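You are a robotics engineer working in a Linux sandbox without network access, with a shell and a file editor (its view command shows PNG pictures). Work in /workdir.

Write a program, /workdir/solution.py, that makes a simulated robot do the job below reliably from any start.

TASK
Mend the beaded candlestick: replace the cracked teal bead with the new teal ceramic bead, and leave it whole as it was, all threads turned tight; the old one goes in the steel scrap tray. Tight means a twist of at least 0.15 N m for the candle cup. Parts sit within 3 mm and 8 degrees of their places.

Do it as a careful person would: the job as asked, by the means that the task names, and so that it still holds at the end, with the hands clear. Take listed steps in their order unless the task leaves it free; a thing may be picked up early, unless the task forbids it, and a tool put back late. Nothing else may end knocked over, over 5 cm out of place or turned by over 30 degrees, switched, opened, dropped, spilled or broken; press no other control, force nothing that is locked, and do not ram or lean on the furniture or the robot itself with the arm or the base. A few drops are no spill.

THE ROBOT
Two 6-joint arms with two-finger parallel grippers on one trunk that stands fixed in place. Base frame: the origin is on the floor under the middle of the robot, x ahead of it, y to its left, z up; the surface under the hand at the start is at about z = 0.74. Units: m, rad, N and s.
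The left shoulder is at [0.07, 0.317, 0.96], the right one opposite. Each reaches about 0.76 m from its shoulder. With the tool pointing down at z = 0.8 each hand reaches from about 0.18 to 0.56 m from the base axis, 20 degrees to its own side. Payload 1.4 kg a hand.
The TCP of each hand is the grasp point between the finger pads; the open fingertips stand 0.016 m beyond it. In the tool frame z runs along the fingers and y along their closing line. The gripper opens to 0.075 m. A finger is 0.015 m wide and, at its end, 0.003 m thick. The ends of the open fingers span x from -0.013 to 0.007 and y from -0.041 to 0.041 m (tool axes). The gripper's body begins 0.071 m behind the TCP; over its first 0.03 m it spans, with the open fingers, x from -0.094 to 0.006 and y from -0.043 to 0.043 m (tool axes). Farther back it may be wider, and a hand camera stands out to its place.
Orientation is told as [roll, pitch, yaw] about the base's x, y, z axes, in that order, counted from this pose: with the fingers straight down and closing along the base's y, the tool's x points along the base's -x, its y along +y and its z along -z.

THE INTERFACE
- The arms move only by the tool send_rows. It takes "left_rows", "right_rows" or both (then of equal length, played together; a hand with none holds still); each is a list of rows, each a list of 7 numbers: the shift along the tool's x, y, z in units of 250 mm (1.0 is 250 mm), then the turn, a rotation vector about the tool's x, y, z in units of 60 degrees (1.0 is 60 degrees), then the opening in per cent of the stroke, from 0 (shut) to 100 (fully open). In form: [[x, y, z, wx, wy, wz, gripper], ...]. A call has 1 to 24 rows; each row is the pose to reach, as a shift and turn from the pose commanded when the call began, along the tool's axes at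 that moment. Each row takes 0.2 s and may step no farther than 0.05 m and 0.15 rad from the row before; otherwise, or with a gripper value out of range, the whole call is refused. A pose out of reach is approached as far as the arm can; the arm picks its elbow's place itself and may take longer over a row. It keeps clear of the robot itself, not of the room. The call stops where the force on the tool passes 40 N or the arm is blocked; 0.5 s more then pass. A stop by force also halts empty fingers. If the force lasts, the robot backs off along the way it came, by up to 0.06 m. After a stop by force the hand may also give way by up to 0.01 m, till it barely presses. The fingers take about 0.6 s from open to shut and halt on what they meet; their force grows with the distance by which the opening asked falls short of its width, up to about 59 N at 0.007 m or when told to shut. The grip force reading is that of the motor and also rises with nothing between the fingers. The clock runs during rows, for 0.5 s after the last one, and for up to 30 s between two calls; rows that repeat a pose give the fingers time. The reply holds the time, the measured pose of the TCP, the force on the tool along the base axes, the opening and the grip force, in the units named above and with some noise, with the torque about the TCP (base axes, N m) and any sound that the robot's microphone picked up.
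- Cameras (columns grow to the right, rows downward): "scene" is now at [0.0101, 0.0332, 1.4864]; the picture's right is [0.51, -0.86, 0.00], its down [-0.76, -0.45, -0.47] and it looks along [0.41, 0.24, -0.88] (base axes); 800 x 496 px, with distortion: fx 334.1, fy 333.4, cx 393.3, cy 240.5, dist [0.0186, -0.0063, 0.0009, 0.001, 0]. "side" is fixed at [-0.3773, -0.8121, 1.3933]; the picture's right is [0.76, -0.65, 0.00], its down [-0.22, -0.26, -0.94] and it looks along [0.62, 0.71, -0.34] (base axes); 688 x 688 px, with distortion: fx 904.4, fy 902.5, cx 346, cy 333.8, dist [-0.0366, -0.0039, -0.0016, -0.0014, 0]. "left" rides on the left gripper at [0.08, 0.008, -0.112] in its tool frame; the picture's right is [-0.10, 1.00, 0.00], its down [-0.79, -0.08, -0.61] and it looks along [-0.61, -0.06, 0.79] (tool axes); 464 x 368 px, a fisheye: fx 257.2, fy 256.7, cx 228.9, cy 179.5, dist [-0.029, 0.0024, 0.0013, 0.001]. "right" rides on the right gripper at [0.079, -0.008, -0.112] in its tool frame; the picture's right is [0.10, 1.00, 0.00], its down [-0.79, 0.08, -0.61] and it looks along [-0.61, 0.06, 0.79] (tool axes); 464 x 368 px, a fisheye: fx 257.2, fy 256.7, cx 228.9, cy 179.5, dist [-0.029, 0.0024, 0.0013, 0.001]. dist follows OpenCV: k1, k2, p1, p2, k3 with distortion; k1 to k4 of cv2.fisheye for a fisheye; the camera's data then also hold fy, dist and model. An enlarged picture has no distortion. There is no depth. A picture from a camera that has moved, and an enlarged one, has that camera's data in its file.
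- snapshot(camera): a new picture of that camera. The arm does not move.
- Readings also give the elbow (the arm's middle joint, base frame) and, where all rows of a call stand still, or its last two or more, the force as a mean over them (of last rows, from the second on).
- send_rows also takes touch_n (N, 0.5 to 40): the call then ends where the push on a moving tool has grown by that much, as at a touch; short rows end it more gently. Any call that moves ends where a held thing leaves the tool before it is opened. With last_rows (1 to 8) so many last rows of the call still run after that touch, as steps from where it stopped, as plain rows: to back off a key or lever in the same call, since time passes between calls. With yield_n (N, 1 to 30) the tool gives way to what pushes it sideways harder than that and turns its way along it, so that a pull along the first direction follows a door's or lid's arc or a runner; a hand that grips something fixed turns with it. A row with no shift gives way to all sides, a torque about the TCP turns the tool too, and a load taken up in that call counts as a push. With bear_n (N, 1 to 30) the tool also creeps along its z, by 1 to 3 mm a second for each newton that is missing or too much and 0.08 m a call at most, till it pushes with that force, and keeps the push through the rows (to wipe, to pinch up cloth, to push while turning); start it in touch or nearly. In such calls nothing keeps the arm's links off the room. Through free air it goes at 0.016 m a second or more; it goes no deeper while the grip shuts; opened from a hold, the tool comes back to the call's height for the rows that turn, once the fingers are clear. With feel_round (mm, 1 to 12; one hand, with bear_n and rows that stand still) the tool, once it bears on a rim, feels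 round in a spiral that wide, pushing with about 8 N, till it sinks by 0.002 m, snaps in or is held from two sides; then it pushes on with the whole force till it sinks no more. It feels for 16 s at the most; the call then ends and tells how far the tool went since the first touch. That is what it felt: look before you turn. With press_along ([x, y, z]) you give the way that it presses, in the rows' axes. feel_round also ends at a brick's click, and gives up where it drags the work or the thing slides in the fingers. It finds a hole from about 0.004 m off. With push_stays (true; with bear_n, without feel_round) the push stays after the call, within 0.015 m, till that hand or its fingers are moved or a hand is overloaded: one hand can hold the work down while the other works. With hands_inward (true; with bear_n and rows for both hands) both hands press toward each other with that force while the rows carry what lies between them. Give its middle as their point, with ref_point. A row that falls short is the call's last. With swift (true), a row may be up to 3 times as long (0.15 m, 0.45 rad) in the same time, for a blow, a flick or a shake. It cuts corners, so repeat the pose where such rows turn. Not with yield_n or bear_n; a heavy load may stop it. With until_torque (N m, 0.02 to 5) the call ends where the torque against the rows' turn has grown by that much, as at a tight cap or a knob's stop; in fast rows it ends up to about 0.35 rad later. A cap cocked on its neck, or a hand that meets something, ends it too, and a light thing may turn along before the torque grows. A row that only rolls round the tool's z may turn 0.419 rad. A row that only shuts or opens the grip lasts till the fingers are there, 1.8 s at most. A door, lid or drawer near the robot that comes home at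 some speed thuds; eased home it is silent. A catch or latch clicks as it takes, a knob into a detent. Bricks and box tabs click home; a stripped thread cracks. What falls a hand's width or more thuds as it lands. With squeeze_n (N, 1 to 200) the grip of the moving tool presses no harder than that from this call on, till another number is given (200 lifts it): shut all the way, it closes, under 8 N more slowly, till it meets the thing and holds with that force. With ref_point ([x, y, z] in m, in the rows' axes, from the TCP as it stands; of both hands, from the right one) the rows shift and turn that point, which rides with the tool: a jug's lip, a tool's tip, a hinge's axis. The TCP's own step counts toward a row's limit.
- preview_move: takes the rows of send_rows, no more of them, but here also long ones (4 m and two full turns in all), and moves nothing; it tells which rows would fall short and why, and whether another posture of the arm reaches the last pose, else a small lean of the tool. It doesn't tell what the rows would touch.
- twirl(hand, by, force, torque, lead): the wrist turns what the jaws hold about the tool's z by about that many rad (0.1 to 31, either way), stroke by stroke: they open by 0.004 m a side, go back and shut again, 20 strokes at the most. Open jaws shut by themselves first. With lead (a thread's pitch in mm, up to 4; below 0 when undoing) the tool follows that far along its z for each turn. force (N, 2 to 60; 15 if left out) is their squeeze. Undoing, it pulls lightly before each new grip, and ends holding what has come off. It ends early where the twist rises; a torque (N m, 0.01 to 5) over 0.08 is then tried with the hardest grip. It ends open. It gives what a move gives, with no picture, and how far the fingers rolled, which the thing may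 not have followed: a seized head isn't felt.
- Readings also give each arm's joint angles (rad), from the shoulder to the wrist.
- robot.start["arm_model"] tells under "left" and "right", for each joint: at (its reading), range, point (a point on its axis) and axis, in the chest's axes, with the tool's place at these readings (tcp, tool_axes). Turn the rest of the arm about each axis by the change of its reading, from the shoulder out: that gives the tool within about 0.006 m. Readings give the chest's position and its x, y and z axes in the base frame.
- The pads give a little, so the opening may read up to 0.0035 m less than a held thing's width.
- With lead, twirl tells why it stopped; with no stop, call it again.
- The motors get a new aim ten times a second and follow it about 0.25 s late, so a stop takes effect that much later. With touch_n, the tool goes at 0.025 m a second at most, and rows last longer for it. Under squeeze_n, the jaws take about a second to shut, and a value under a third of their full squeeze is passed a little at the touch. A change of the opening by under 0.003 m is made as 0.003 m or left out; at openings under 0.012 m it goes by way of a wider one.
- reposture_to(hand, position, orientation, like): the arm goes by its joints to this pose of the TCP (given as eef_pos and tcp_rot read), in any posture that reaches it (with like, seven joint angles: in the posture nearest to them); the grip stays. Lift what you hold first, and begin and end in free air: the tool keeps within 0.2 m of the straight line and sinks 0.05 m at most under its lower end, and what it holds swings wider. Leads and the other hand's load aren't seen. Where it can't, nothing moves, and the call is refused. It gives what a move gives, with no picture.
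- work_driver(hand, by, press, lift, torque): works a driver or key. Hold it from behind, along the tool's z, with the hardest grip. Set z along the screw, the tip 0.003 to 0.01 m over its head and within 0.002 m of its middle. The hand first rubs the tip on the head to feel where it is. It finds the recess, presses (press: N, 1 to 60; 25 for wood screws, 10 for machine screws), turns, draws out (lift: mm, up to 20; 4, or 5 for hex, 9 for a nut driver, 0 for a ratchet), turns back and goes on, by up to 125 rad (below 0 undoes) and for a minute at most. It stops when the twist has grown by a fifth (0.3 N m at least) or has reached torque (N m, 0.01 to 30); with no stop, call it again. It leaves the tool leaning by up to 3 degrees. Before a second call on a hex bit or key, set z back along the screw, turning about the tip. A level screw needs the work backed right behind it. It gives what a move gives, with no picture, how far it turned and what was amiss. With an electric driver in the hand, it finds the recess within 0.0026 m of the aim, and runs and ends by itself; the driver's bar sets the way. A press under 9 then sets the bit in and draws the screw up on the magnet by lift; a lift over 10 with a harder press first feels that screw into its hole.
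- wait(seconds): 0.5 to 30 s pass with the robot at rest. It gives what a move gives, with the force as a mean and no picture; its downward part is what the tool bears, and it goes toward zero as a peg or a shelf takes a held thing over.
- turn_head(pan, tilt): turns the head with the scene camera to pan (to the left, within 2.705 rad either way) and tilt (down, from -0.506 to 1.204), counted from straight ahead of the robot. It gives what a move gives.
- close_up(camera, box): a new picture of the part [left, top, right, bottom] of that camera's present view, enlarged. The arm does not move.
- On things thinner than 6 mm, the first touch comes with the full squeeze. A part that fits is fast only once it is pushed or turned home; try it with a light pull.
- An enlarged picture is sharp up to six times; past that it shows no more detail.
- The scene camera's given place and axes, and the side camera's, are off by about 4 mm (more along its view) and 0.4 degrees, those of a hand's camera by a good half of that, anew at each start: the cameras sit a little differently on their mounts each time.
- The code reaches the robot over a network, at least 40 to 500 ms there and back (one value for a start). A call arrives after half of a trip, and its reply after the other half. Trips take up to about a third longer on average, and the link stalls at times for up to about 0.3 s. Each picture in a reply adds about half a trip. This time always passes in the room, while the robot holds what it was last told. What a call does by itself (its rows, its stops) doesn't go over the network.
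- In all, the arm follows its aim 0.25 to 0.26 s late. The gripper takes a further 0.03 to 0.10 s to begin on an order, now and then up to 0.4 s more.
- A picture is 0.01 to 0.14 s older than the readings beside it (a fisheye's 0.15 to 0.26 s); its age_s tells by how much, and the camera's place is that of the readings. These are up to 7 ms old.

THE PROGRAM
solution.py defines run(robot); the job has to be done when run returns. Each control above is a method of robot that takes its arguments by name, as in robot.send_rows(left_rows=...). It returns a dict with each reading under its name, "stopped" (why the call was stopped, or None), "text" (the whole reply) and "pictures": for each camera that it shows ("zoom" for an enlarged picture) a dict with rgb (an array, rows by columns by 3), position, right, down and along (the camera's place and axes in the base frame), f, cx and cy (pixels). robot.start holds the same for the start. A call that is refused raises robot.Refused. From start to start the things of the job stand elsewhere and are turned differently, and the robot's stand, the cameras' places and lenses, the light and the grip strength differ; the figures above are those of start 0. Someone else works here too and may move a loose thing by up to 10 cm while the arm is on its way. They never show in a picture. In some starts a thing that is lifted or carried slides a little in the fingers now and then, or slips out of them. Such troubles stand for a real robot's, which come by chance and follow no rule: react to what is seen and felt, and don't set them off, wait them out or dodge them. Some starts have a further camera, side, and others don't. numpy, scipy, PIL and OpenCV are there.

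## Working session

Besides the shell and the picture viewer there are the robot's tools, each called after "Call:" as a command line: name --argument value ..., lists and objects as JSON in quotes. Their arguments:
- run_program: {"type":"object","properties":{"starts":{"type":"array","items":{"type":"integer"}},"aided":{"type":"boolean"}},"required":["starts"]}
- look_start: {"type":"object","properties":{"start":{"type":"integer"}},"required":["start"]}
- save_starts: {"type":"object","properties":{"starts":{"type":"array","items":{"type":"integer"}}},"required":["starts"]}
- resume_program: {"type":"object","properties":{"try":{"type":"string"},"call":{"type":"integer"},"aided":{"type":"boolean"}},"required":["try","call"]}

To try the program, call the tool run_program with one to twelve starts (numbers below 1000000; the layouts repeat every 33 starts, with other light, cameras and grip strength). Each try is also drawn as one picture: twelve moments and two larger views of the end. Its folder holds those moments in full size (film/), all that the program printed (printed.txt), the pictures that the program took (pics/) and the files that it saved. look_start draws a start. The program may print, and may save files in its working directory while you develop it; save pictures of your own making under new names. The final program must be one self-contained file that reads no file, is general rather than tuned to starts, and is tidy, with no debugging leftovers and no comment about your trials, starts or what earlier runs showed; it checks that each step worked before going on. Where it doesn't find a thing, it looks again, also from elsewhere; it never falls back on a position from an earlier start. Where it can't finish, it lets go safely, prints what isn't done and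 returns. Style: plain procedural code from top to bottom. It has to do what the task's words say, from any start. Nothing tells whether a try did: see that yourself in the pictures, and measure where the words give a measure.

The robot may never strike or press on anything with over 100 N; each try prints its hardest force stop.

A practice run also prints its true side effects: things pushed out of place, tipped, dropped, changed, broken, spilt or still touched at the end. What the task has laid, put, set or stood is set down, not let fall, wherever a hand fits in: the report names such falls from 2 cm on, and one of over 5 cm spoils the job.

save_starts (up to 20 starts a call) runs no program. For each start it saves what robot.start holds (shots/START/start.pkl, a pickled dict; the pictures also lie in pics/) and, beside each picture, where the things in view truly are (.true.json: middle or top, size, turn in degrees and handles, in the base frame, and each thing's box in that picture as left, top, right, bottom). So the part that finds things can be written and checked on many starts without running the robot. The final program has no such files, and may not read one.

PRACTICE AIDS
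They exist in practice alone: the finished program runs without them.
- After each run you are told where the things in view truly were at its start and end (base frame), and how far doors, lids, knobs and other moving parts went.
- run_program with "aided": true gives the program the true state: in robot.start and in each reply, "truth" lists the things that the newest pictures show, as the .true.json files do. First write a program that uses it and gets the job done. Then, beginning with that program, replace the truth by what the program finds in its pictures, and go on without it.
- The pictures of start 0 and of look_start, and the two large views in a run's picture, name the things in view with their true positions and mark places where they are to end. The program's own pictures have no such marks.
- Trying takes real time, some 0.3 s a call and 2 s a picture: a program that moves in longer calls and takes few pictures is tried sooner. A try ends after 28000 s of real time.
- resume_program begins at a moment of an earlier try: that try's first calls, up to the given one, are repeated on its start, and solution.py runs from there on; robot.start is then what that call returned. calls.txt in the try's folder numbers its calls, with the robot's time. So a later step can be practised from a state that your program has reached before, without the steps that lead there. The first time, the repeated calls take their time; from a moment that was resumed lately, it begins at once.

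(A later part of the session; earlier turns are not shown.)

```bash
    field = cv2.GaussianBlur(np.dstack([xx - yy, 2 * xy]) / (xx + yy + 1)[..., None], (0, 0), 2)
    (height, width), reach = xx.shape, int(reach)
    field = np.pad(field, ((2 * reach,) * 2, (2 * reach,) * 2, (0, 0)))
    votes = np.zeros((2 * reach + 1,) * 2, np.float32)
    for (u, v), (a, b) in zip(np.round(pixels).astype(int), normals):
        if -reach <= u < width + reach and -reach <= v < height + reach:
            window = field[v + reach:v + 3 * reach + 1, u + reach:u + 3 * reach + 1]
            votes += window @ np.float32([a * a - b * b, 2 * a * b])
    return np.array(np.unravel_index(votes.argmax(), votes.shape))[::-1] - reach


def edge_offsets(pic, pixels, normals, spread):
    """For each outline point: how far along its normal the likeliest edge lies, and how sure that is."""
    steps = np.arange(-np.ceil(2.5 * spread) - 1, np.ceil(2.5 * spread) + 1.1, 0.5)
    probes = pixels[:, None] + normals[:, None] * steps[:, None]
    tangents = np.c_[-normals[:, 1], normals[:, 0]][:, None]
    gx, gy = (sum(sample(g, probes + k * tangents) for k in (-1.5, 0, 1.5)) / 3 for g in gradients(pic, 1.0))
    nx, ny = normals[:, None, None, 0], normals[:, None, None, 1]
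    strength = np.sqrt(np.maximum(((gx * nx + gy * ny) ** 2 - 3 * (gy * nx - gx * ny) ** 2).sum(-1), 0))
    peaks = np.zeros(strength.shape, bool)
    peaks[:, 1:-1] = (strength[:, 1:-1] >= strength[:, :-2]) & (strength[:, 1:-1] > strength[:, 2:])
    worth = peaks * strength / (strength + 1.5) * np.exp(-0.5 * (steps / spread) ** 2)
    i, j = np.arange(len(pixels)), np.clip(worth.argmax(1), 1, len(steps) - 2)
    before, top, after = strength[i, j - 1], strength[i, j], strength[i, j + 1]
    fine = np.clip(0.5 * (before - after) / np.minimum(before - 2 * top + after, -1e-6), -1, 1)
    return steps[j] + 0.5 * fine, worth[i, j]


def fit(pic, shape, place, axes=np.eye(3), reach=0.0, rise=0.02, tilt=0.004, spin=1e-4, spread=6.0):
    """Fit a shape to a picture, from a guess that is off by up to reach across the view.

    rise, tilt and spin say how far its height and its turn may differ from the guess.
    """
    place, guess, guess_axes = np.array(place, float), np.array(place, float), axes
    if reach:
        offsets, normals = outline(pic, shape, place, axes)
        middle = offsets.mean(0) + place
        scale = (middle - pic["position"]) @ pic["along"] / pic["f"]
        shift = best_shift(pic, project(pic, offsets + place), normals, min(reach / scale, 150))
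        ray = middle + camera_axes(pic)[:2].T @ shift * scale - pic["position"]
        place += pic["position"] + ray * (middle[2] - pic["position"][2]) / ray[2] - middle
    prior = np.diag(1 / np.array([0.05, 0.05, rise, tilt, tilt, spin]) ** 2)
    for sigma in np.geomspace(spread, 1.2, 8):
        offsets, normals = outline(pic, shape, place, axes)
        seen = in_view(pic, offsets + place)
        if seen.sum() < 12:
            return SimpleNamespace(place=place, axes=axes, score=0.0)
        offsets, normals = offsets[seen], normals[seen]
        pixels = project(pic, offsets + place)
        misses, worth = edge_offsets(pic, pixels, normals, sigma)
        motions = (*np.eye(3), *[np.cross(axis, offsets) for axis in axes.T])
        slopes = np.stack([((project(pic, offsets + place + 1e-5 * m) - pixels) * normals).sum(1) / 1e-5
                           for m in motions], 1)
        pull, step = prior @ np.r_[guess - place, turn_of(axes.T @ guess_axes)], np.zeros(6)
        for _ in range(4):
            weights = worth / (1 + ((misses - slopes @ step) / (0.6 * sigma)) ** 2) / (10 * sigma)
            step = np.linalg.solve(slopes.T @ (slopes * weights[:, None]) + prior,
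                                   slopes.T @ (weights * misses) + pull)
        place, axes = place + step[:3], axes @ turn(step[3:])
    found = SimpleNamespace(place=place, axes=axes, score=worth.mean() * min(1, 2.5 * seen.mean()))
    dbg.fitted(pic, shape, guess, guess_axes, found, pixels, worth, reach, rise, tilt)  #DEV
    return found


def colour_share(pic, name, found):
    """How much of a part's body, where it was found, has that part's colour."""
    part = PARTS[name]
    body = surface(np.array([(0.35 * part.width, 0.7 * part.height), (0.25 * part.width, 0.35 * part.height)]))
    return has_colour(sample(pic["rgb"], project(pic, body @ found.axes.T + found.place)[None]), part.colour).mean()


def is_part(pic, name, found):
    dbg.log('   is', name, 'score %.2f colour %.2f' % (found.score, colour_share(pic, name, found)))  #DEV
    return found.score > 0.4 and colour_share(pic, name, found) > 0.45


EOF
cat > 3_arms.py <<'EOF'
# ---------------------------------------------------------------- the arms

def new_job(robot):
    job = SimpleNamespace(robot=robot, now=dict(robot.start), arms=[], table=0.74, stack=list(BROKEN),
                          stick=None, tray=None, loose={}, mishaps=0, moved_at=0.0)
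    chest = np.array(robot.start["chest position"])
    for name in ("left", "right"):
        model, pic = robot.start["arm_model"][name], robot.start["pictures"][name]
        arm = SimpleNamespace(
            job=job, name=name, zero=np.array(model["at"])[JOINTS], limits=np.array(model["range"])[JOINTS],
            points=np.array(model["point"])[JOINTS] + chest, joint_axes=np.array(model["axis"])[JOINTS],
            tcp=np.array(model["tcp"]) + chest, axes=Rotation.from_matrix(np.array(model["tool_axes"]).T).as_matrix(),
            lens={key: pic[key] for key in ("f", "fy", "cx", "cy", "dist", "model", "rgb")},
            offsets=np.zeros(6), mount=np.zeros(6), sightings=[], tips=None, gap=STROKE, held=None, grasp=None)
        _, tcp, axes = read_pose(arm)
        arm.eye = axes.T @ (pic["position"] - tcp)
        arm.eye_axes = Rotation.from_matrix(axes.T @ camera_axes(pic).T).as_matrix()
        job.arms.append(arm)
    return job


def call(job, control, **arguments):
    reply = getattr(job.robot, control)(**arguments)
    job.now.update(reply)
    dbg.called(job, control, reply)  #DEV
    return reply


def reading(arm, what):
    return np.array(arm.job.now[f"{arm.name}_{what}"])


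def read_pose(arm):
    axes = Rotation.from_euler("xyz", reading(arm, "tcp_rot")).as_matrix() @ FINGERS_DOWN
    return reading(arm, "joint angles")[JOINTS], reading(arm, "eef_pos"), axes


def chain(arm, angles):
    """The tool's place and axes at these joint angles, then the joints' places and axes."""
    spin, shift, points, axes = np.eye(3), np.zeros(3), np.zeros((6, 3)), np.zeros((6, 3))
    for i in range(6):
        points[i], axes[i] = spin @ arm.points[i] + shift, spin @ arm.joint_axes[i]
        joint = turn(arm.joint_axes[i] * (angles[i] - arm.zero[i]))
        shift, spin = shift + spin @ (arm.points[i] - joint @ arm.points[i]), spin @ joint
    return spin @ arm.tcp + shift, spin @ arm.axes, points, axes


def solve(arm, tcp, axes, angles):
    """Joint angles for a tool pose, or None."""
    angles = np.array(angles, float)
    for _ in range(30):
        place, tool, points, joint_axes = chain(arm, angles)
        miss = np.r_[tcp - place, 0.2 * cv2.Rodrigues(axes @ tool.T)[0][:, 0]]
        if miss @ miss < 1e-10:
            return angles
        slopes = np.vstack([np.cross(joint_axes, place - points).T, 0.2 * joint_axes.T])
        step = np.linalg.solve(slopes.T @ slopes + 1e-5 * np.eye(6), slopes.T @ miss)
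        angles += step * min(1, 0.4 / np.abs(step).max())
    return None


def polar(arm, point):
    """Bearing and distance of a point from the arm's own upright axis."""
    x, y = (np.asarray(point)[..., :2] - arm.points[0, :2]).T
    return np.arctan2(y, x), np.hypot(x, y)


def reaches(arm, tcp, axes):
    bearing = polar(arm, tcp)[0]
    angles = solve(arm, tcp, axes, [-bearing, 0.6, 1.6, 0.9, 1.57, yaw_and_lean(axes)[0] - bearing])
    return angles is not None and angles[2] > 0.5 and (
        np.abs(angles - arm.offsets - arm.limits.mean(1)) < np.ptp(arm.limits, axis=1) / 2 - 0.05).all()


def true_pose(arm, angles, tcp, axes, offsets):
    """A pose as read, corrected for the offsets of the joints."""
    read, true = chain(arm, angles), chain(arm, angles + offsets)
    return tcp + true[0] - read[0], true[1] @ read[1].T @ axes


def pose(arm):
    return true_pose(arm, *read_pose(arm), arm.offsets)


def eye_pose(arm, tcp, axes, mount):
    return tcp + axes @ (arm.eye + mount[:3]), axes @ turn(mount[3:]) @ arm.eye_axes


def play(arm, path, gaps=None, **options):
    """Run through true poses, one to a row. Returns whether the call was stopped early."""
    gaps = gaps or [arm.gap] * len(path)
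    for first in range(0, len(path), 24):
        angles, rows = read_pose(arm)[0] + arm.offsets, []
        for tcp, axes in [pose(arm)] + path[first:first + 24]:
            solved = solve(arm, tcp, axes, angles)
            angles = angles if solved is None else solved
            rows.append(true_pose(arm, angles, tcp, axes, -arm.offsets))
        start, tool = rows[0]
        rows = [[*(tool.T @ (tcp - start) / 0.25), *(turn_of(tool.T @ axes) / (np.pi / 3)), 100 * gap / STROKE]
                for (tcp, axes), gap in zip(rows[1:], gaps[first:])]
        reply = call(arm.job, "send_rows", **{f"{arm.name}_rows": np.round(rows, 6).tolist()}, **options)
        arm.gap, arm.job.moved_at = gaps[first + len(rows) - 1], reply["t"]
        dbg.moved(arm, pose(arm), path[first + len(rows) - 1], reply, options)  #DEV
        if arm.held and reading(arm, "finger_gap") < 0.3 * PARTS[arm.held].width:
            raise Mishap(f"the {arm.held} part is not in the fingers")
        if reply["stopped"]:
            return True
    return False


def line(start, end, step=0.03, spin=0.12):
    """Poses along the straight way between two poses, without the first."""
    shift, twist = end[0] - start[0], turn_of(end[1] @ start[1].T)
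    count = int(max(1, np.ceil(np.linalg.norm(shift) / step), np.ceil(np.linalg.norm(twist) / spin)))
    return [(start[0] + shift * k / count, turn(twist * k / count) @ start[1]) for k in range(1, count + 1)]


def move(arm, tcp, axes=None, step=0.03):
    now = pose(arm)
    if play(arm, line(now, (tcp, now[1] if axes is None else axes), step)):
        raise Mishap("the hand was stopped on its way")


def settle(arm, tcp, axes, within=0.0012):
    """Move to a pose, and once more if the soft joints have left the hand short of it."""
    move(arm, tcp, axes, 0.02)
    if np.linalg.norm(pose(arm)[0] - tcp) > within:
        move(arm, tcp, axes)


def shut(arm, name, place, squeeze):
    """Grip the upright part that stands at this place, and check that it is between the fingers."""
    play(arm, [pose(arm)], [0.0], squeeze_n=squeeze)
    for _ in range(3):
        if reading(arm, "finger_force") < 0.5 * squeeze:
            play(arm, [pose(arm)] * 2)
    if abs(reading(arm, "finger_gap") + 0.0013 - PARTS[name].width) > 0.005:
        release(arm, PARTS[name].width + 0.02)
        raise Mishap(f"the fingers missed the {name} part")
    tcp, axes = pose(arm)
    arm.held, arm.grasp = name, (axes.T @ (place - tcp), axes.T)


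def release(arm, gap):
    arm.held = None
    play(arm, [pose(arm)] * 2, [min(gap, STROKE)] * 2)


def grip_point(place, tip, axes):
    """Where the TCP goes for the fingertips to take an upright part at the height tip."""
    return place + UP * (tip + 0.004 + 0.006 * np.linalg.norm(axes[:2, 2])) - axes[:, 2] * (FINGERTIP - 0.004)


def way_up(arm, tcp):
    """The corners of the way from a working place up to cruising height, within the arm's reach."""
    top = arm.job.table + CRUISE
    bearing, distance = polar(arm, tcp)
    inward = np.array([np.cos(bearing), np.sin(bearing), 0]) * max(0, distance - WORK_RADIUS - 0.012)
    return [np.r_[tcp[:2], max(tcp[2], min(tcp[2] + 0.06, top))], np.r_[(tcp - inward)[:2], max(tcp[2], top)]]


def travel(arm, tcp, axes, gap=None):
    """Go up, swing round the arm's own axis, and come down to a pose."""
    start, tool = pose(arm)
    ups, downs = way_up(arm, start), way_up(arm, tcp)[::-1]
    ends = np.array([[*polar(arm, p), p[2], *yaw_and_lean(a)] for p, a in ((ups[-1], tool), (downs[0], axes))])
    corners = [(p, tool) for p in [start] + ups]
    count = int(np.ceil(np.abs((ends[1] - ends[0]) / [0.085, 0.035, 0.035, 0.11, 0.08]).max())) + 1
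    for bearing, distance, z, yaw, lean in np.linspace(*ends, count):
        place = arm.points[0, :2] + distance * np.array([np.cos(bearing), np.sin(bearing)])
        corners.append((np.r_[place, z], facing(yaw, lean)))
    corners += [(p, axes) for p in downs + [tcp]]
    path, last = [], corners[0]
    for corner in corners[1:]:
        if np.linalg.norm(corner[0] - last[0]) > 0.002 or np.abs(corner[1] - last[1]).max() > 0.01:
            path, last = path + line(last, corner, 0.045, 0.14), corner
    path.append((tcp, axes))
    gaps = [arm.gap if gap is None or p[2] < ups[-1][2] - 0.002 and k < 8 else gap for k, (p, _) in enumerate(path)]
    if play(arm, path, gaps[:-1] + [arm.gap if gap is None else gap]):
        raise Mishap("the hand was stopped on its way")


def tuck(arm):
    """Take the arm out to its own side, clear of the bench and of the head's view."""
    place = arm.points[0, :2] + [0.09, 0.23 * np.sign(arm.points[0, 1])]
    tcp = np.r_[place, arm.job.table + 0.26]
    if np.linalg.norm(pose(arm)[0] - tcp) > 0.03:
        travel(arm, tcp, facing(0.0))


def take_turn(arm):
    for other in arm.job.arms:
        if other is not arm:
            tuck(other)


# ---------------------------------------------------------------- looking from the hand

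def hand_view(arm, pic):
    """A picture of the hand's camera, with the camera's true place."""
    tcp, axes = pose(arm)
    eye, eye_axes = eye_pose(arm, tcp, axes, arm.mount)
    return {**pic, "position": eye, "right": eye_axes[:, 0], "down": eye_axes[:, 1], "along": eye_axes[:, 2],
            "hand": (tcp, axes, reading(arm, "finger_gap"))}


def zoom(job, camera, view, points, least):
    """An enlarged picture of these points. It waits for the arm to be still, as pictures come late."""
    time.sleep(max(0, job.moved_at + 0.45 - job.now["t"]))
    size = np.array(view["rgb"].shape[1::-1])
    pixels = project(view, points)
    low, high = pixels.min(0), pixels.max(0)
    side = int(np.clip((high - low).max() + 12, least, 300))
    left, top = np.clip((low + high - side) / 2, 0, size - side).astype(int).tolist()
    return dict(call(job, "close_up", camera=camera, box=[left, top, left + side, top + side])["pictures"]["zoom"])


def hand_zoom(arm, points, margin):
    points = np.concatenate([points + margin * np.r_[way, 0] for way in CIRCLE[::24]])
    return hand_view(arm, zoom(arm.job, arm.name, hand_view(arm, arm.lens), points, 78))


def find_fingertips(arm):
    """See where the hand's camera truly sits, from the fingertips in its picture."""
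    tcp, axes = pose(arm)
    shape = finger_shape(reading(arm, "finger_gap"))
    pic = hand_zoom(arm, extent(shape, tcp, axes), 0.008)
    del pic["hand"]
    tips = fit(pic, shape, tcp, axes, reach=0.01, tilt=0.003, spin=0.003)
    dbg.log('tips', np.round(axes.T @ (tips.place - tcp) * 1000, 1), '%.2f' % tips.score)  #DEV
    if tips.score > 0.55:
        arm.tips = camera_axes(pic) @ (tips.place - pic["position"])
        calibrate(arm)


def calibrate(arm):
    """Find the joints' offsets and the camera's mounting that best explain what the camera has seen."""
    def errors(x):
        offsets, mount, mark = x[:6], x[6:12], x[12:]
        misses = [offsets / np.radians([0.2, 0.4, 0.4, 2, 2, 2]), mount / ([0.003] * 3 + [0.004] * 3),
                  (mark - start[12:]) / [0.05, 0.05, 0.005]]
        if arm.tips is not None:
            eye, eye_axes = eye_pose(arm, np.zeros(3), np.eye(3), mount)
            misses.append((eye + eye_axes @ arm.tips) / 0.0003)
        for read, point, upright in arm.sightings:
            eye, eye_axes = eye_pose(arm, *true_pose(arm, *read, offsets), mount)
            misses += [(eye + eye_axes @ point - mark - 0.12 * UP) / 0.0006, (eye_axes @ upright)[:2] / 0.002]
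        return np.concatenate(misses)

    x = start = np.r_[arm.offsets, arm.mount, arm.job.stick[:2], arm.job.table]
    for _ in range(3):
        misses = errors(x)
        slopes = np.stack([(errors(x + 1e-5 * way) - misses) / 1e-5 for way in np.eye(len(x))], 1)
        x = x - np.linalg.lstsq(slopes, misses, rcond=None)[0]
    arm.offsets, arm.mount = x[:6], x[6:12]
    dbg.log('calib', np.round(np.degrees(x[:6]), 2), np.round(x[6:9] * 1000, 1), np.round(np.degrees(x[9:12]), 2), np.round(x[12:] * 1000, 1), 'rms %.2f' % errors(x).std())  #DEV
    return x[12:], errors(x).std()


def see_stick(arm, pic, reach=0.008, hiders=()):
    """The candlestick's place, from its foot and rod. A cup that is not at its seat only hides things."""
    job = arm.job
    shape = stick_shape([name for name in job.stack if name != "cup"])
    shape["hiders"] += list(hiders)
    found = fit(pic, shape, job.stick, reach=reach)
    dbg.log('   stick', np.round(found.place * 1000, 1), '%.2f' % found.score)  #DEV
    if found.score < 0.35:
        raise Mishap("the candlestick is not where it was")
    job.stick = found.place
    return found.place


def look_at_whole_stick(arm):
    """Find the candlestick with its cup on, even from a hand whose tilt is not yet known."""
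    job = arm.job
    shape = stick_shape(job.stack, with_beads=True)
    pic = hand_zoom(arm, extent(shape, job.stick), 0.02)
    found = fit(pic, shape, job.stick, reach=0.03, tilt=0.06, spread=14)
    found = fit(pic, shape, found.place, found.axes, reach=0.005, tilt=0.06, spread=8)
    dbg.log('whole', np.round(found.place * 1000, 1), np.round(np.degrees(found.axes[:2, 2]), 2), '%.2f' % found.score)  #DEV
    if found.score < 0.45:
        raise Mishap("the candlestick is not where it was")
    return pic, found


def see_held(arm, pic):
    """Where the held part is now; it may have slid in the fingers."""
    tcp, axes = pose(arm)
    found = fit(pic, part_shape(arm.held), tcp + axes @ arm.grasp[0], axes @ arm.grasp[1], reach=0.008, tilt=0.08)
    dbg.log('   held', arm.held, np.round(axes.T @ (found.place - tcp) * 1000, 1), 'was', np.round(arm.grasp[0] * 1000, 1), 'tilt', np.round(np.degrees(found.axes[:2, 2]), 1))  #DEV
    if not is_part(pic, arm.held, found):
        raise Mishap(f"the {arm.held} part does not sit right in the fingers")
    arm.grasp = (axes.T @ (found.place - tcp), axes.T @ found.axes)
    return found


def held_extent(arm):
    tcp, axes = pose(arm)
    return extent(part_shape(arm.held), tcp + axes @ arm.grasp[0], axes @ arm.grasp[1])


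EOF
cat > 4_bench.py <<'EOF'
# ---------------------------------------------------------------- the bench, from the head

def disc(radius):
    return cv2.getStructuringElement(cv2.MORPH_ELLIPSE, (2 * int(radius / CELL) + 1,) * 2)


def depth_inside(mask):
    return cv2.distanceTransform(mask.astype(np.uint8), cv2.DIST_L2, 5) * CELL


def survey(job, pan=0.0):
    """With both arms out of the way, picture the bench from above and mark its bare wood."""
    for arm in job.arms:
        tuck(arm)
    job.moved_at = call(job, "turn_head", pan=pan, tilt=1.0)["t"]
    time.sleep(0.5)
    pic = dict(call(job, "snapshot", camera="scene")["pictures"]["scene"])
    top = sample(pic["rgb"], project(pic, np.dstack([GRID, np.full(GRID.shape[:2], job.table)])))
    top = cv2.GaussianBlur(top, (0, 0), 1.0)
    blue, green, light = tints(top)
    core = (np.abs(GRID - [0.42, 0]) < [0.15, 0.4]).all(2) & (light > 300) & (blue < -0.2)
    wood = ((blue - np.median(blue[core]) < 0.19) & (np.abs(green - np.median(green[core]) - 0.02) < 0.16)
            & (light > 0.55 * np.median(light[core])))
    _, labels, stats, _ = cv2.connectedComponentsWithStats(cv2.erode(wood.astype(np.uint8), disc(0.008)))
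    bench = cv2.dilate((labels == 1 + stats[1:, cv2.CC_STAT_AREA].argmax()).astype(np.uint8), disc(0.008))
    beyond = depth_inside(depth_inside(bench == 0) < 0.075) < 0.075
    tall = beyond & (cv2.blur(light, (15, 15)) > 0.55 * np.median(light[core]))
    job.view = SimpleNamespace(pic=pic, top=top, wood=wood, bench=~beyond, room=depth_inside(~beyond),
                               tall=np.c_[GRID[::6, ::6][tall[::6, ::6]],
                                          1.7 * depth_inside(beyond)[::6, ::6][tall[::6, ::6]]])
    dbg.surveyed(job)  #DEV


def blobs(job, mask, height):
    """Places on the bench of the blobs in a mask, if they are things with their middle at that height."""
    _, _, stats, middles = cv2.connectedComponentsWithStats(mask.astype(np.uint8))
    eye = job.view.pic["position"]
    places = []
    for area, (column, row) in zip(stats[1:, cv2.CC_STAT_AREA], middles[1:]):
        seen = GRID[int(round(row)), int(round(column))]
        place = np.r_[seen + (eye[:2] - seen) * height / (eye[2] - job.table), job.table]
        if area >= 6 and room_at(job, place) > 0.005:
            places.append(place)
    return places


def room_at(job, place):
    """Distance from a place to the bench's edge or to the large things that stand on it."""
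    row, column = np.round((place[:2] - GRID[0, 0]) / CELL).astype(int)
    return job.view.room[row, column] if 0 <= row < GRID.shape[0] and 0 <= column < GRID.shape[1] else 0.0


def head_zoom(job, shape, place):
    points = np.concatenate([extent(shape, place + 0.02 * np.r_[way, 0]) for way in CIRCLE[::24]])
    return zoom(job, "scene", job.view.pic, points, 100)


def spot_stick(job):
    """Look for the candlestick wherever its blue or its red bead may be."""
    shape, guesses = stick_shape(job.stack, with_beads=True), []
    for name in {"blue", "red"} & set(job.stack):
        height = seat(job.stack[:job.stack.index(name)]) + PARTS[name].height / 2
        guesses += blobs(job, has_colour(job.view.top, name), height)
    rough = [fit(job.view.pic, shape, guess, reach=0.02, rise=0.002, spread=2) for guess in guesses]
    for guess in sorted(rough, key=lambda found: -found.score)[:3]:
        found = fit(head_zoom(job, shape, guess.place), shape, guess.place, reach=0.02, rise=0.003, tilt=0.01)
        dbg.log('spot stick', np.round(found.place * 1000, 1), '%.2f %.2f' % (guess.score, found.score), len(rough))  #DEV
        if found.score > 0.42:
            job.stick = np.r_[found.place[:2], job.table]
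            return True
    return False


def spot_part(job, name):
    """Look for a loose part among the blobs of its colour, the nearest to its last place first."""
    part, view = PARTS[name], job.view
    mask = has_colour(view.top, part.colour) & (~view.wood if part.colour == "white" else True)
    mask = cv2.morphologyEx(mask.astype(np.uint8), cv2.MORPH_CLOSE, disc(0.006))
    guesses = [place for place in blobs(job, mask, part.height / 2)
               if all(apart(place, other) > 0.02 for key, other in job.loose.items() if key != name)
               and apart(place, job.tray[0]) > 0.06]
    for guess in sorted(guesses, key=lambda place: apart(place, job.loose.get(name, job.stick)))[:8]:
        pic = head_zoom(job, part_shape(name), guess)
        found = fit(pic, part_shape(name), guess, reach=0.015, rise=0.003, spread=4)
        dbg.log('spot', name, np.round(found.place * 1000, 1), len(guesses))  #DEV
        if is_part(pic, name, found) and not behind_stick(job, found.place):
            job.loose[name] = np.r_[found.place[:2], job.table]
            return True
    return False


def behind_stick(job, place):
    """Whether the head's line of sight to a place passes through the candlestick's rod."""
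    ray = job.view.pic["position"] - place
    return apart(place + ray * np.linspace(0, 0.17, 20)[:, None] / ray[2], job.stick).min() < 0.018


def spot_tray(job):
    """The tray is a grey rectangle with wood all round it."""
    blue, green, _ = tints(job.view.top)
    grey = (~job.view.wood & (np.abs(green) < 0.25) & (np.abs(blue) < 0.3)).astype(np.float32)
    cells = np.dstack(np.mgrid[-44:45, -44:45]) * CELL
    best, wood = (0.0,), job.view.wood.astype(np.float32)
    for yaw in np.arange(0, np.pi, np.pi / 18):
        outside = (np.abs(cells @ turn(UP * yaw)[:2, :2]) - [0.066, 0.056]).max(2)
        inner, ring = (outside < 0).astype(np.float32), (np.abs(outside - 0.014) < 0.008).astype(np.float32)
        match = cv2.filter2D(grey, -1, inner / inner.sum()) * cv2.filter2D(wood, -1, ring / ring.sum()) * job.view.bench
        best = max(best, (match.max(), yaw, match.argmax()))
    if best[0] < 0.5:
        return False
    seen, eye = GRID.reshape(-1, 2)[best[2]], job.view.pic["position"]
    job.tray = (np.r_[seen + (eye[:2] - seen) * 0.012 / (eye[2] - job.table), job.table], turn(UP * best[1]))
    dbg.log('spot tray', np.round(job.tray[0] * 1000, 1), np.round(np.degrees(best[1])), '%.2f' % best[0])  #DEV
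    return True


def find_things(job, names):
    """Find the candlestick, the tray and these loose parts, looking again from other head poses."""
    for pan in (0.0, 0.35, -0.35):
        survey(job, pan)
        if spot_stick(job) and spot_tray(job) and all([spot_part(job, name) for name in names]):
            return
    raise Stuck("the candlestick, the tray or a loose part is nowhere to be seen")


# ---------------------------------------------------------------- finding room

def obstacles(job, without=()):
    """What the hand has to keep clear of, as upright columns: x, y, radius and height."""
    columns = [(0.135, y, 0.025, 0.155) for y in np.arange(-0.4, 0.41, 0.02)]
    columns += [(x, y, 0.01, height) for x, y, height in job.view.tall if height < 0.3]
    columns += [(*place[:2], PARTS[name].radius, PARTS[name].height)
                for name, place in job.loose.items() if name not in without]
    if "stick" not in without:
        columns += [(*job.stick[:2], 0.05, FOOT_TOP), (*job.stick[:2], 0.024, max(seat(job.stack), ROD_TOP))]
    if "tray" not in without:
        columns += [(*(job.tray[0] + job.tray[1] @ [x, y, 0])[:2], 0.026, 0.02)
                    for x in (-0.043, -0.015, 0.015, 0.043) for y in (-0.033, 0, 0.033)]
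    return np.array(columns)


def clearance(job, columns, tcp, axes, gap):
    """The least distance between the columns and the hand, taken as balls: x, y, z and radius in mm."""
    y = gap / 2 / MM
    half = np.array([(0, y + 2, 10, 6), (-8, y, -6, 13), (-22, y, -35, 22), (-65, y, -58, 20),
                     (-12, 28, -80, 24), (-72, 28, -80, 24)])
    balls = np.r_[half, half * [1, -1, 1, 1], [(-44, 0, -130, 42), (-44, 0, -190, 55), (35, 0, -130, 22),
                                               (88, 0, -122, 34)]] * MM
    middles = balls[:, :3] @ axes.T + tcp
    heights = middles[:, 2] - job.table
    beside = np.maximum(apart(middles[:, None], columns) - columns[:, 2], 0)
    above = np.maximum(heights[:, None] - columns[:, 3], 0)
    return min((np.hypot(beside, above) - balls[:, 3:]).min(), (heights - balls[:, 3])[-1])


def best_grip(arm, places, tip, gap, without, leans=(0.0,)):
    """The tool axes that take an upright part at each of these places with most room, or None."""
    columns, best = obstacles(arm.job, without), (-np.inf, None)
    for lean in leans:
        for twist in (0, 0.4, -0.4, 0.8, -0.8, 1.2, -1.2, 1.55, -1.55):
            axes, cost = facing(polar(arm, places[0])[0] + twist, lean), 0.003 * abs(twist) + 0.04 * lean
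            if 0.025 - cost < best[0]:
                continue
            points = []
            for place in places:
                tcp = grip_point(place, tip, axes)
                above, top = way_up(arm, tcp)
                points += [tcp, (tcp + above) / 2, above, (above + top) / 2, top]
            room = min(0.025, *[clearance(arm.job, columns, p, axes, gap) for p in points])
            if room > 0.006 and room - cost > best[0] and all(reaches(arm, p, axes) for p in points[::2] + points[-1:]):
                best = (room - cost, axes)
    return best[1]


def free_places(job, radius, cost, without):
    """Places on the bench with room for a round thing, the cheapest first."""
    places = np.dstack([GRID, np.full(GRID.shape[:2], job.table)])[::6, ::6][job.view.room[::6, ::6] > radius + 0.025]
    columns = obstacles(job, without)
    places = places[(apart(places[:, None], columns) - columns[:, 2]).min(1) > radius + 0.03]
    costs = cost(places)
    return places[np.argsort(costs)][:min(120, np.isfinite(costs).sum())]


EOF
cat > 5_steps.py <<'EOF'
# ---------------------------------------------------------------- picking and placing

LEANS = (0.0, 0.15, 0.3, 0.45, 0.6)


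def open_gap(name):
    return min(PARTS[name].width + 0.018, STROKE)


def pick_up(arm, name, axes):
    """Take an upright part from the table, homing in on it with the hand's camera."""
    job, part, shape = arm.job, PARTS[name], part_shape(name)
    dbg.log('== pick', name, np.round(job.loose[name] * 1000), np.round(yaw_and_lean(axes), 2))  #DEV
    take_turn(arm)
    place = job.loose[name]
    travel(arm, grip_point(place, part.tip, axes) + UP * 0.06, axes, open_gap(name))
    if arm.tips is None:
        find_fingertips(arm)
    for reach, height in ((0.025, 0.012), (0.006, 0.0)):
        pic = hand_zoom(arm, extent(shape, place), reach)
        found = fit(pic, shape, place, reach=reach, rise=0.002 if arm.sightings else 0.008, tilt=0.03)
        dbg.log('   at', np.round(found.place * 1000, 1), np.round(np.degrees(found.axes[:2, 2]), 1))  #DEV
        if not is_part(pic, name, found):
            raise Mishap(f"the {name} part is not where it was")
        place = found.place
        goal = grip_point(place, part.tip, axes) + UP * height
        if apart(goal, pose(arm)[0]) > 0.004:
            move(arm, np.r_[goal[:2], pose(arm)[0][2]], axes)
        settle(arm, goal, axes, 0.004 if height else 0.0015)
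    shut(arm, name, place, 20 if name == "old" else 30)
    del job.loose[name]


def set_down(arm, place, axes):
    """Stand the held part on a place, lowering it until it bears there."""
    job, name = arm.job, arm.held
    dbg.log('== set', name, np.round(place * 1000), np.round(yaw_and_lean(axes), 2))  #DEV
    travel(arm, grip_point(place, PARTS[name].tip, axes) + UP * 0.06, axes)
    found = see_held(arm, hand_zoom(arm, held_extent(arm), 0.008))
    middle = found.place + found.axes[:, 2] * PARTS[name].height / 2
    goal = pose(arm)[0] + place - np.r_[middle[:2], held_extent(arm)[:, 2].min()]
    move(arm, goal + UP * 0.008, axes)
    move(arm, goal - UP * 0.002, axes, 0.004)
    job.loose[name] = place
    release(arm, PARTS[name].width + 0.012)
    move(arm, goal + UP * 0.05, axes, 0.015)


def park(arm):
    """Stand the held part on a free place near the candlestick, where the same hand can take it again."""
    job, name = arm.job, arm.held

    def cost(places):
        distance, from_stick = polar(arm, places)[1], apart(places, job.stick)
        crowding = sum(np.maximum(0, 0.1 - apart(places, other)) for other in job.loose.values())
        awkward = np.maximum(0, distance - WORK_RADIUS) + np.maximum(0, 0.3 - distance)
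        return np.where((from_stick > 0.11) & (distance < 0.47), from_stick + 3 * crowding + 2 * awkward, np.inf)

    for place in free_places(job, PARTS[name].radius, cost, ()):
        axes = best_grip(arm, [place], PARTS[name].tip, open_gap(name), ())
        if axes is not None:
            return set_down(arm, place, axes)
    raise Stuck(f"there is no room to set the {name} part down")


def hand_over(giver, taker, lean, taker_leans):
    """Stand the held part where the other arm can take it."""
    job, name = giver.job, giver.held

    def cost(places):
        distances = np.array([polar(arm, places)[1] for arm in (giver, taker)])
        return np.where(apart(places, job.stick) > 0.1, np.maximum(distances, 0.38).sum(0) + distances.max(0), np.inf)

    for place in free_places(job, PARTS[name].radius, cost, ()):
        axes = best_grip(giver, [place], PARTS[name].tip, open_gap(name), (), (lean,))
        if axes is not None and best_grip(taker, [place], PARTS[name].tip, open_gap(name), (), taker_leans) is not None:
            return set_down(giver, place, axes)
    raise Stuck(f"there is no place where both hands reach the {name} part")


def pick_up_somehow(job, name, arms):
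    """Take a loose part with the first of these arms that can, leaning the hand if need be."""
    for arm in arms:
        axes = best_grip(arm, [job.loose[name]], PARTS[name].tip, open_gap(name), (name,), LEANS)
        if axes is not None:
            pick_up(arm, name, axes)
            return arm, yaw_and_lean(axes)[1]
    raise Stuck(f"no hand reaches the {name} part")


def tray_place(arm):
    """A place in the tray and tool axes with which this arm gets the old bead there, or None."""
    middle, tray_axes = arm.job.tray
    toward = tray_axes.T @ np.r_[arm.points[0, :2] - middle[:2], 0]
    for room in ([0, 0, 0], [0.02, 0.012, 0]):
        place = middle + tray_axes @ np.clip(toward, np.negative(room), room) + UP * 0.004
        axes = best_grip(arm, [place], PARTS["old"].tip, open_gap("old"), ("tray", "old"), LEANS[:3])
        if axes is not None:
            return place, axes
    return None


def put_in_tray(arm):
    """Set the held bead down in the tray, or where the other arm can take it there."""
    job = arm.job
    if tray_place(arm) is None:
        other, = [a for a in job.arms if a is not arm]
        return hand_over(arm, other, round(yaw_and_lean(pose(arm)[1])[1], 1), LEANS)
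    place, axes = tray_place(arm)
    travel(arm, way_up(arm, grip_point(place, PARTS["old"].tip, axes))[1], axes)
    pic = hand_zoom(arm, extent(tray_shape(), *job.tray), 0.02)
    found = fit(pic, tray_shape(), *job.tray, reach=0.025, rise=0.004, tilt=0.02, spin=0.1, spread=10)
    dbg.log('   tray', np.round(found.place * 1000, 1), '%.2f' % found.score)  #DEV
    if found.score < 0.35:
        raise Mishap("the tray is not where it was")
    set_down(arm, place + np.r_[(found.place - job.tray[0])[:2], 0], axes)
    del job.loose["old"]


def discard(job):
    """Take the old bead from the table to the tray, with the arm nearest to the tray if it can."""
    arm, _ = pick_up_somehow(job, "old", sorted(job.arms, key=lambda a: polar(a, job.tray[0])[1]))
    put_in_tray(arm)


# ---------------------------------------------------------------- the whole candlestick

def cup_grip(arm, places):
    job = arm.job
    axes = best_grip(arm, places, seat(job.stack[:-1]) + PARTS["cup"].tip, open_gap("cup"), ("stick",), LEANS)
    if axes is None:
        raise Stuck("the hand does not reach the candlestick")
    return axes


def shift_stick(arm, goal):
    """Carry the whole candlestick by its cup, just clear of the table."""
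    job = arm.job
    dbg.log('== shift stick', np.round(job.stick * 1000), np.round(goal * 1000))  #DEV
    take_turn(arm)
    axes, cup_base = cup_grip(arm, [job.stick, goal]), seat(job.stack[:-1])
    tip = cup_base + PARTS["cup"].tip + 0.001
    travel(arm, grip_point(job.stick, tip, axes) + UP * 0.04, axes, STROKE)
    if arm.tips is None:
        find_fingertips(arm)
    for height in (0.012, 0.0):
        found = look_at_whole_stick(arm)[1]
        cup = found.place + found.axes[:, 2] * cup_base
        job.stick = cup - UP * cup_base
        settle(arm, grip_point(job.stick, tip, axes) + UP * height, axes, 0.004 if height else 0.0015)
    shut(arm, "cup", cup, 45)
    start, shift = pose(arm)[0], np.r_[(goal - job.stick)[:2], 0]
    try:
        move(arm, start + UP * 0.012, axes, 0.004)
        move(arm, start + shift + UP * 0.009, axes, 0.01)
        move(arm, start + shift - UP * 0.001, axes, 0.003)
    finally:
        job.stick = job.stick + np.r_[(pose(arm)[0] - start)[:2], 0]
        release(arm, STROKE)
    move(arm, start + shift + UP * 0.04, axes, 0.015)
    found = look_at_whole_stick(arm)[1]
    job.stick = found.place + (found.axes[:, 2] - UP) * cup_base


def bring_near(arm):
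    """Bring the candlestick to where the upright hand can work over it."""
    job = arm.job

    def cost(places):
        distance = polar(arm, places)[1]
        crowding = sum(np.maximum(0, 0.13 - apart(places, other)) for other in job.loose.values())
        return np.where((distance < WORK_RADIUS - 0.015) & (distance > 0.27), apart(places, job.stick) + crowding, np.inf)

    columns = obstacles(job, ("stick",))
    for place in free_places(job, 0.05, cost, ("stick",)):
        way = np.linspace(job.stick, place, 12)[2:]
        if (apart(way[:, None], columns) - columns[:, 2]).min() > 0.06:
            return shift_stick(arm, place)
    raise Stuck("there is no room for the candlestick within reach")


def learn_arm(arm):
    """Calibrate the arm on the candlestick, seen with the wrist rolled three ways."""
    job = arm.job
    take_turn(arm)
    arm.sightings = []
    for twist in (0.0, 1.1, -1.1):
        travel(arm, job.stick + UP * 0.215, facing(polar(arm, job.stick)[0] + twist), STROKE)
        if arm.tips is None:
            find_fingertips(arm)
        pic, found = look_at_whole_stick(arm)
        point = found.place + 0.12 * found.axes[:, 2] - pic["position"]
        arm.sightings.append((read_pose(arm), camera_axes(pic) @ point, camera_axes(pic) @ found.axes[:, 2]))
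        job.stick, misfit = calibrate(arm)
    if arm.tips is None or misfit > 2:
        arm.offsets, arm.sightings, arm.tips = np.zeros(6), [], None
        raise Mishap("the views of the candlestick do not agree")
    job.table = job.stick[2]


# ---------------------------------------------------------------- on the rod

def over_rod(arm, twist=0.0):
    """Tool axes for work on the rod."""
    return facing(polar(arm, arm.job.stick)[0] + twist)


def see_top_part(arm, name, height, reach=0.008):
    """Look at the candlestick and at the part whose base is at about this height on its rod."""
    job = arm.job
    stick = extent(stick_shape([]), job.stick)
    pic = hand_zoom(arm, np.r_[stick, extent(part_shape(name), job.stick + UP * height)], reach)
    foot = see_stick(arm, pic, reach, raised(PARTS[name].solids, height))
    found = fit(pic, part_shape(name), foot + UP * height, reach=0.005, tilt=0.01)
    dbg.log('   top', name, np.round((found.place - foot) * 1000, 2), 'expected %.1f' % (height * 1000))  #DEV
    return found.place if is_part(pic, name, found) and apart(found.place, foot) < 0.004 else None


def see_cup(arm, height, reach=0.008):
    """The cup's place on the rod, and its height over the foot's base."""
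    place = see_top_part(arm, "cup", height, reach)
    if place is None:
        raise Mishap("the cup is not on the rod")
    return place, place[2] - arm.job.stick[2]


def twist_to(arm, tcp, twist, rise=0.0, step=0.145, **options):
    """Roll the hand about the upright through tcp. Returns whether it was stopped early."""
    start, end = yaw_and_lean(pose(arm)[1])[0], polar(arm, tcp)[0] + twist
    count = int(np.clip(np.ceil(abs(end - start) / step), 1, 24))
    end = start + np.clip(end - start, -count * step, count * step)
    return play(arm, [(tcp + UP * rise * k / count, facing(start + (end - start) * k / count))
                      for k in range(1, count + 1)], **options)


def regrip_cup(arm, twist, height, squeeze):
    """Let the cup go, roll the wrist back and take it anew. Returns the cup's height on the rod."""
    job, tip = arm.job, PARTS["cup"].tip
    if arm.held:
        release(arm, open_gap("cup"))
        clear = grip_point(job.stick + UP * height, tip + 0.005, FINGERS_DOWN)
        move(arm, clear)
        twist_to(arm, clear, twist, step=0.3, swift=True)
    else:
        take_turn(arm)
        travel(arm, job.stick + UP * CRUISE, over_rod(arm, twist), STROKE)
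        place, height = see_cup(arm, height, 0.025)
        move(arm, grip_point(place, tip + 0.005, FINGERS_DOWN), over_rod(arm, twist), 0.015)
    place, height = see_cup(arm, height)
    move(arm, grip_point(place, tip, FINGERS_DOWN), over_rod(arm, twist))
    shut(arm, "cup", place, squeeze)
    return height


def unscrew_cup(arm):
    """Undo the cup stroke by stroke until it lifts off. The first stroke presses the foot onto the table."""
    job, lead = arm.job, PITCH * HALF_TWIST / np.pi
    heights = [seat(job.stack[:-1])]
    for stroke in range(24):
        loose = stroke > 0 and heights[-1] > heights[1] + 0.0002
        heights.append(regrip_cup(arm, -HALF_TWIST, heights[-1], 50))
        tcp, loose = pose(arm)[0], heights[-1] > heights[1] + 0.0002 or heights[-1] > THREAD_START - 0.003
        dbg.log('unscrew', stroke, '%.2f' % (heights[-1] * 1000), loose)  #DEV
        stopped = twist_to(arm, tcp, HALF_TWIST, lead, **({"until_torque": 0.08} if loose else {"bear_n": 15}))
        stalled = loose and heights[-1] < heights[-2] + 0.2 * lead
        if stopped or stalled or heights[-1] + lead > THREAD_START - 0.0006:
            move(arm, tcp + UP * 0.009, step=0.003)
            if see_cup(arm, heights[-1] + 0.004)[1] > heights[-1] + 0.003:
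                return
            move(arm, tcp + UP * lead, step=0.003)
    raise Stuck("the cup does not come off")


def grip_on_rod(arm, name):
    """Take the top bead of the stack, low ones so high up that the rod stays clear of the palm."""
    job, axes = arm.job, over_rod(arm)
    height = seat(job.stack[:-1])
    tip = max(PARTS[name].tip, ROD_TOP - PALM - FINGERTIP - height + 0.001)
    take_turn(arm)
    travel(arm, job.stick + UP * 0.19, axes, open_gap(name))
    for reach, above in ((0.025, 0.012), (0.006, 0.0)):
        place = see_top_part(arm, name, height, reach)
        if place is None:
            raise Mishap(f"the {name} part is not on the rod")
        place[2] = job.stick[2] + height
        move(arm, np.r_[place[:2], pose(arm)[0][2]], axes) if apart(place, pose(arm)[0]) > 0.004 else None
        settle(arm, grip_point(place, tip, axes) + UP * above, axes, 0.004 if above else 0.0015)
    shut(arm, name, place, 20 if name == "old" else 30)


def take_off(arm):
    """Take the top part off the rod and put it by."""
    job, name = arm.job, arm.job.stack[-1]
    dbg.log('== take off', name)  #DEV
    if name == "cup":
        unscrew_cup(arm)
    else:
        grip_on_rod(arm, name)
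    job.stack.pop()
    move(arm, np.r_[pose(arm)[0][:2], job.table + CRUISE - 0.005], step=0.012)
    if name == "old":
        put_in_tray(arm)
    else:
        park(arm)


def see_over_rod(arm):
    """How far the held part's base is from the top of the rod."""
    job = arm.job
    pic = hand_zoom(arm, np.r_[extent(stick_shape([]), job.stick), held_extent(arm)], 0.012)
    found = see_held(arm, pic)
    grown = [s + [0.003, 0] for s in PARTS[arm.held].solids]
    foot = see_stick(arm, pic, 0.015, raised(grown, found.place[2] - job.stick[2]))
    dbg.log('   over', np.round((found.place - foot - UP * ROD_TOP) * 1000, 1))  #DEV
    return found.place - foot - UP * ROD_TOP


def onto_rod(arm, axes, depth):
    """Line the held part up over the rod and lower it by so much onto it."""
    job = arm.job
    travel(arm, job.stick + UP * (ROD_TOP + 0.014) - axes @ arm.grasp[0], axes)
    for nudge in (0.0, 0.0, 0.0015, -0.0015):
        aim = axes[:, 0] * nudge + UP * 0.006
        for _ in range(4):
            miss = see_over_rod(arm) - aim
            if np.linalg.norm(miss[:2]) < 0.001 and abs(miss[2]) < 0.009:
                break
            move(arm, pose(arm)[0] - miss, axes)
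            miss = np.zeros(3)
        hover = pose(arm)[0] - miss
        move(arm, hover - UP * (0.006 + depth), axes, 0.003)
        miss = see_over_rod(arm)
        if miss[2] < -0.003:
            return miss
        move(arm, hover + UP * 0.003, axes)
    raise Mishap(f"the {arm.held} part does not go onto the rod")


def fetch(arm, name):
    """Take a loose part with the hand upright, first having it brought nearer if that is needed."""
    job, part = arm.job, PARTS[name]
    other, = [a for a in job.arms if a is not arm]
    for _ in range(2):
        axes = best_grip(arm, [job.loose[name]], part.tip, open_gap(name), (name,))
        if axes is not None:
            return pick_up(arm, name, axes)
        carrier, lean = pick_up_somehow(job, name, (arm, other))
        hand_over(carrier, arm, lean, (0.0,))
    raise Stuck(f"the upright hand does not reach the {name} part")


def put_on(arm, name):
    """Fetch a part and lower it down the rod to its seat; the cup stays in the hand, on its thread."""
    job = arm.job
    fetch(arm, name)
    dbg.log('== put on', name)  #DEV
    if name == "cup":
        onto_rod(arm, over_rod(arm, HALF_TWIST), ROD_TOP - THREAD_START + 0.001)
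        job.stack.append(name)
        return
    axes, height = over_rod(arm), seat(job.stack)
    miss = onto_rod(arm, axes, 0.008)
    goal = pose(arm)[0] - miss + UP * (height - ROD_TOP)
    goal[2] = max(goal[2], job.stick[2] + ROD_TOP - PALM)
    move(arm, goal + UP * 0.004, axes, 0.012)
    move(arm, goal, axes, 0.004)
    release(arm, PARTS[name].width + 0.012)
    job.stack.append(name)
    move(arm, np.r_[goal[:2], job.table + 0.19], axes, 0.02)
    place = see_top_part(arm, name, height)
    if place is None or abs(place[2] - job.stick[2] - height) > 0.004:
        raise Stuck(f"the {name} part has not come to its seat")


def screw_tight(arm):
    """Run the cup down its thread, and tighten it while pressing the foot onto the table."""
    job, lead = arm.job, PITCH * HALF_TWIST / np.pi
    home, heights = seat(job.stack[:-1]), [THREAD_START]
    for stroke in range(30):
        if stroke or not arm.held:
            heights.append(regrip_cup(arm, HALF_TWIST, heights[-1], 50))
        dbg.log('screw', stroke, '%.2f' % (heights[-1] * 1000))  #DEV
        if len(heights) > 5 and heights[-1] > heights[-5] - lead:
            raise Stuck("the cup does not run down its thread")
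        tcp = pose(arm)[0]
        if heights[-1] > home + lead + 0.0007:
            twist_to(arm, tcp, -HALF_TWIST, -lead - 0.0005, until_torque=0.15)
        elif twist_to(arm, tcp, -HALF_TWIST, -lead, 0.1, until_torque=TIGHT, bear_n=18) and is_tight(arm, home):
            release(arm, open_gap("cup"))
            move(arm, job.stick + UP * CRUISE, step=0.015)
            return
    raise Stuck("the cup does not get tight")


def is_tight(arm, home):
    """With a new grip, a tight cup at its seat stops a slow turn almost at once."""
    height = regrip_cup(arm, 0.6, home, 50)
    start = yaw_and_lean(pose(arm)[1])[0]
    stopped = twist_to(arm, pose(arm)[0], -0.6, step=0.05, until_torque=TIGHT - 0.05, bear_n=18)
    dbg.log('tight?', '%.2f' % (height * 1000), stopped, 'turned %.2f' % (start - yaw_and_lean(pose(arm)[1])[0]))  #DEV
    return stopped and abs(height - home) < 0.0012


# ---------------------------------------------------------------- the job

def recover(job):
    """After a mishap: empty the hands, and look afresh where everything is."""
    for arm in job.arms:
        name = arm.held
        if name:
            job.loose[name] = np.r_[pose(arm)[0][:2], job.table]
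            raise Stuck("lost " + name)
    find_things(job, list(job.loose))


def attempt(job, step, *arguments):
    """Do a step. Returns whether it worked; after a mishap, things are made ready for another try."""
    try:
        step(*arguments)
        return True
    except Mishap as mishap:
        print(f"Trying again: {mishap}.")
        dbg.log('!! MISHAP', mishap)  #DEV
        job.mishaps += 1
        if job.mishaps > 12:
            raise Stuck(str(mishap))
        recover(job)
        return False


def mend(job):
    find_things(job, ["new"])
    arm = min(job.arms, key=lambda a: polar(a, job.stick)[1])
    home = job.stick
    while not arm.sightings:
        if polar(arm, job.stick)[1] > WORK_RADIUS:
            attempt(job, bring_near, arm)
        elif not attempt(job, learn_arm, arm):
            arm.sightings = []
    while "old" in job.stack:
        attempt(job, take_off, arm)
    while "old" in job.loose:
        attempt(job, discard, job)
    while job.stack != MENDED:
        attempt(job, put_on, arm, MENDED[len(job.stack)])
    while not attempt(job, screw_tight, arm):
        pass
    while apart(job.stick, home) > 0.02:
        attempt(job, shift_stick, arm, np.r_[home[:2], job.table])
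    survey(job)


def run(robot):
    job = new_job(robot)
    try:
        mend(job)
        print("Done.")
    except Stuck as trouble:
        print(f"Not done: {trouble}.")
        dbg.log('!! STUCK', trouble)  #DEV
        dbg.aftermath(job, globals())  #DEV
EOF
cd ..; cat > dbg.py <<'EOF'
"""Development logging only."""
import numpy as np, cv2, os, sys, pickle, time
cv2.setNumThreads(1)
LIVE=os.path.exists('.link')
LOG=open('log.txt','w') if LIVE else sys.stdout
FITS=open('fits.pkl','wb') if LIVE else None
np.set_printoptions(suppress=True,linewidth=200,precision=4)
N=dict(calls=0,pics=0,t=0,last={},fit=0); T0=time.time(); KEEP=[]
def log(*a): print(*a,file=LOG,flush=True)
def called(job,control,reply):
    N['calls']+=1; N['t']=reply.get('t',0); N['pics']+=len(reply.get('pictures') or {})
    for p in (reply.get('pictures') or {}).values(): p['call']=N['calls']
    if reply.get('pictures'):
        for t in reply.get('truth') or []:
            if 'centre' not in t or t['name'] in('leaflet',): continue
            k=t['name']+(' hi' if t['name']=='brass spacer' and not 0.79<t['centre'][2]<0.796 else ''); v=(np.array(t['centre']),t['tilt'],t['yaw']); o=N['last'].get(k)
            if o is None or np.linalg.norm(v[0]-o[0])>0.006 or abs(v[1]-o[1])>2 or (k in('candlestick foot','candle cup') and abs(v[2]-o[2])>4):
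                log('      TRUE',k,v[0],'tilt',v[1],'yaw',v[2]); N['last'][k]=v
def moved(arm,now,goal,reply,options):
    p,R=now; n=arm.name; extra=[l for l in reply['text'].split('\n') if not l.startswith(('left','right','chest','head','t:','stopped','truth'))]
    log('    #%d t%.0f %s p%s e%s a%.1f y%.0f F%s Tz%.2f g%.1f/%.0f %s %s %s'%(N['calls'],N['t'],n[0],np.round(p*1000,1),np.round((p-goal[0])*1000,1),np.degrees(np.linalg.norm(R[:,2]-goal[1][:,2])),np.degrees(np.arctan2(-R[0,1],R[1,1])),np.round(reply[n+'_wrist_force']).astype(int),reply[n+'_wrist_torque'][2],reply[n+'_finger_gap']*1000,reply[n+'_finger_force'],options or '',(reply['stopped'] or '')[:150],extra or ''))
def fitted(pic,shape,guess,guess_axes,found,pixels,worth,reach,rise,tilt):
    rec=dict(call=pic.get('call'),pic={k:v for k,v in pic.items() if isinstance(k,str) and k!='rgb'},shape=shape,guess=guess,guess_axes=guess_axes,place=found.place,axes=found.axes,score=found.score,pixels=pixels.astype(np.float32),worth=worth.astype(np.float32),reach=reach,rise=rise,tilt=tilt)
    if FITS: pickle.dump(rec,FITS); FITS.flush()
    else: KEEP.append(rec)
def surveyed(job):
    v=job.view; o=v.top.copy(); o[~v.bench]=o[~v.bench]//2+np.uint8([0,0,100]); o[v.bench&~v.wood]=o[v.bench&~v.wood]//2+np.uint8([127,0,127])
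    for x,y,h in v.tall: o[int(round((x-.15)/.0025)),int(round((y+.7)/.0025))]=(255,0,0)
    N['map']=o[::-1,::-1]
    if LIVE: cv2.imwrite('map%d.png'%N['calls'],np.r_[v.top[::-1,::-1],o[::-1,::-1]][...,::-1]); log('survey real %.0f cpu %.0f'%(time.time()-T0,time.process_time()))
def aftermath(job,g):
    try:
        for a in job.arms: g['call'](job,'snapshot',camera=a.name)
        for a in job.arms:
            a.held=None
        g['survey'](job)
    except Exception as e: log('aftermath',e)
EOF
cat > build.sh <<'EOF'
#!/bin/sh
# build.sh [final]: join the sources; final strips the development lines
cd /workdir/dev; cat src/[1-9]*.py > main.py
if [ "$1" = final ]; then grep -v '#DEV$' main.py > ../solution.py; else cp main.py ../solution.py; fi
python3 -m py_compile ../solution.py && wc -l ../solution.py
EOF
chmod +x build.sh; ./build.sh
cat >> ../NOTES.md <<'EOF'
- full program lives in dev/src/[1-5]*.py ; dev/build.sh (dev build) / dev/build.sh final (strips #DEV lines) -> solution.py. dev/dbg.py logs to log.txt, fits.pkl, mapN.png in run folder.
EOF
```

```text
1290 ../solution.py
```

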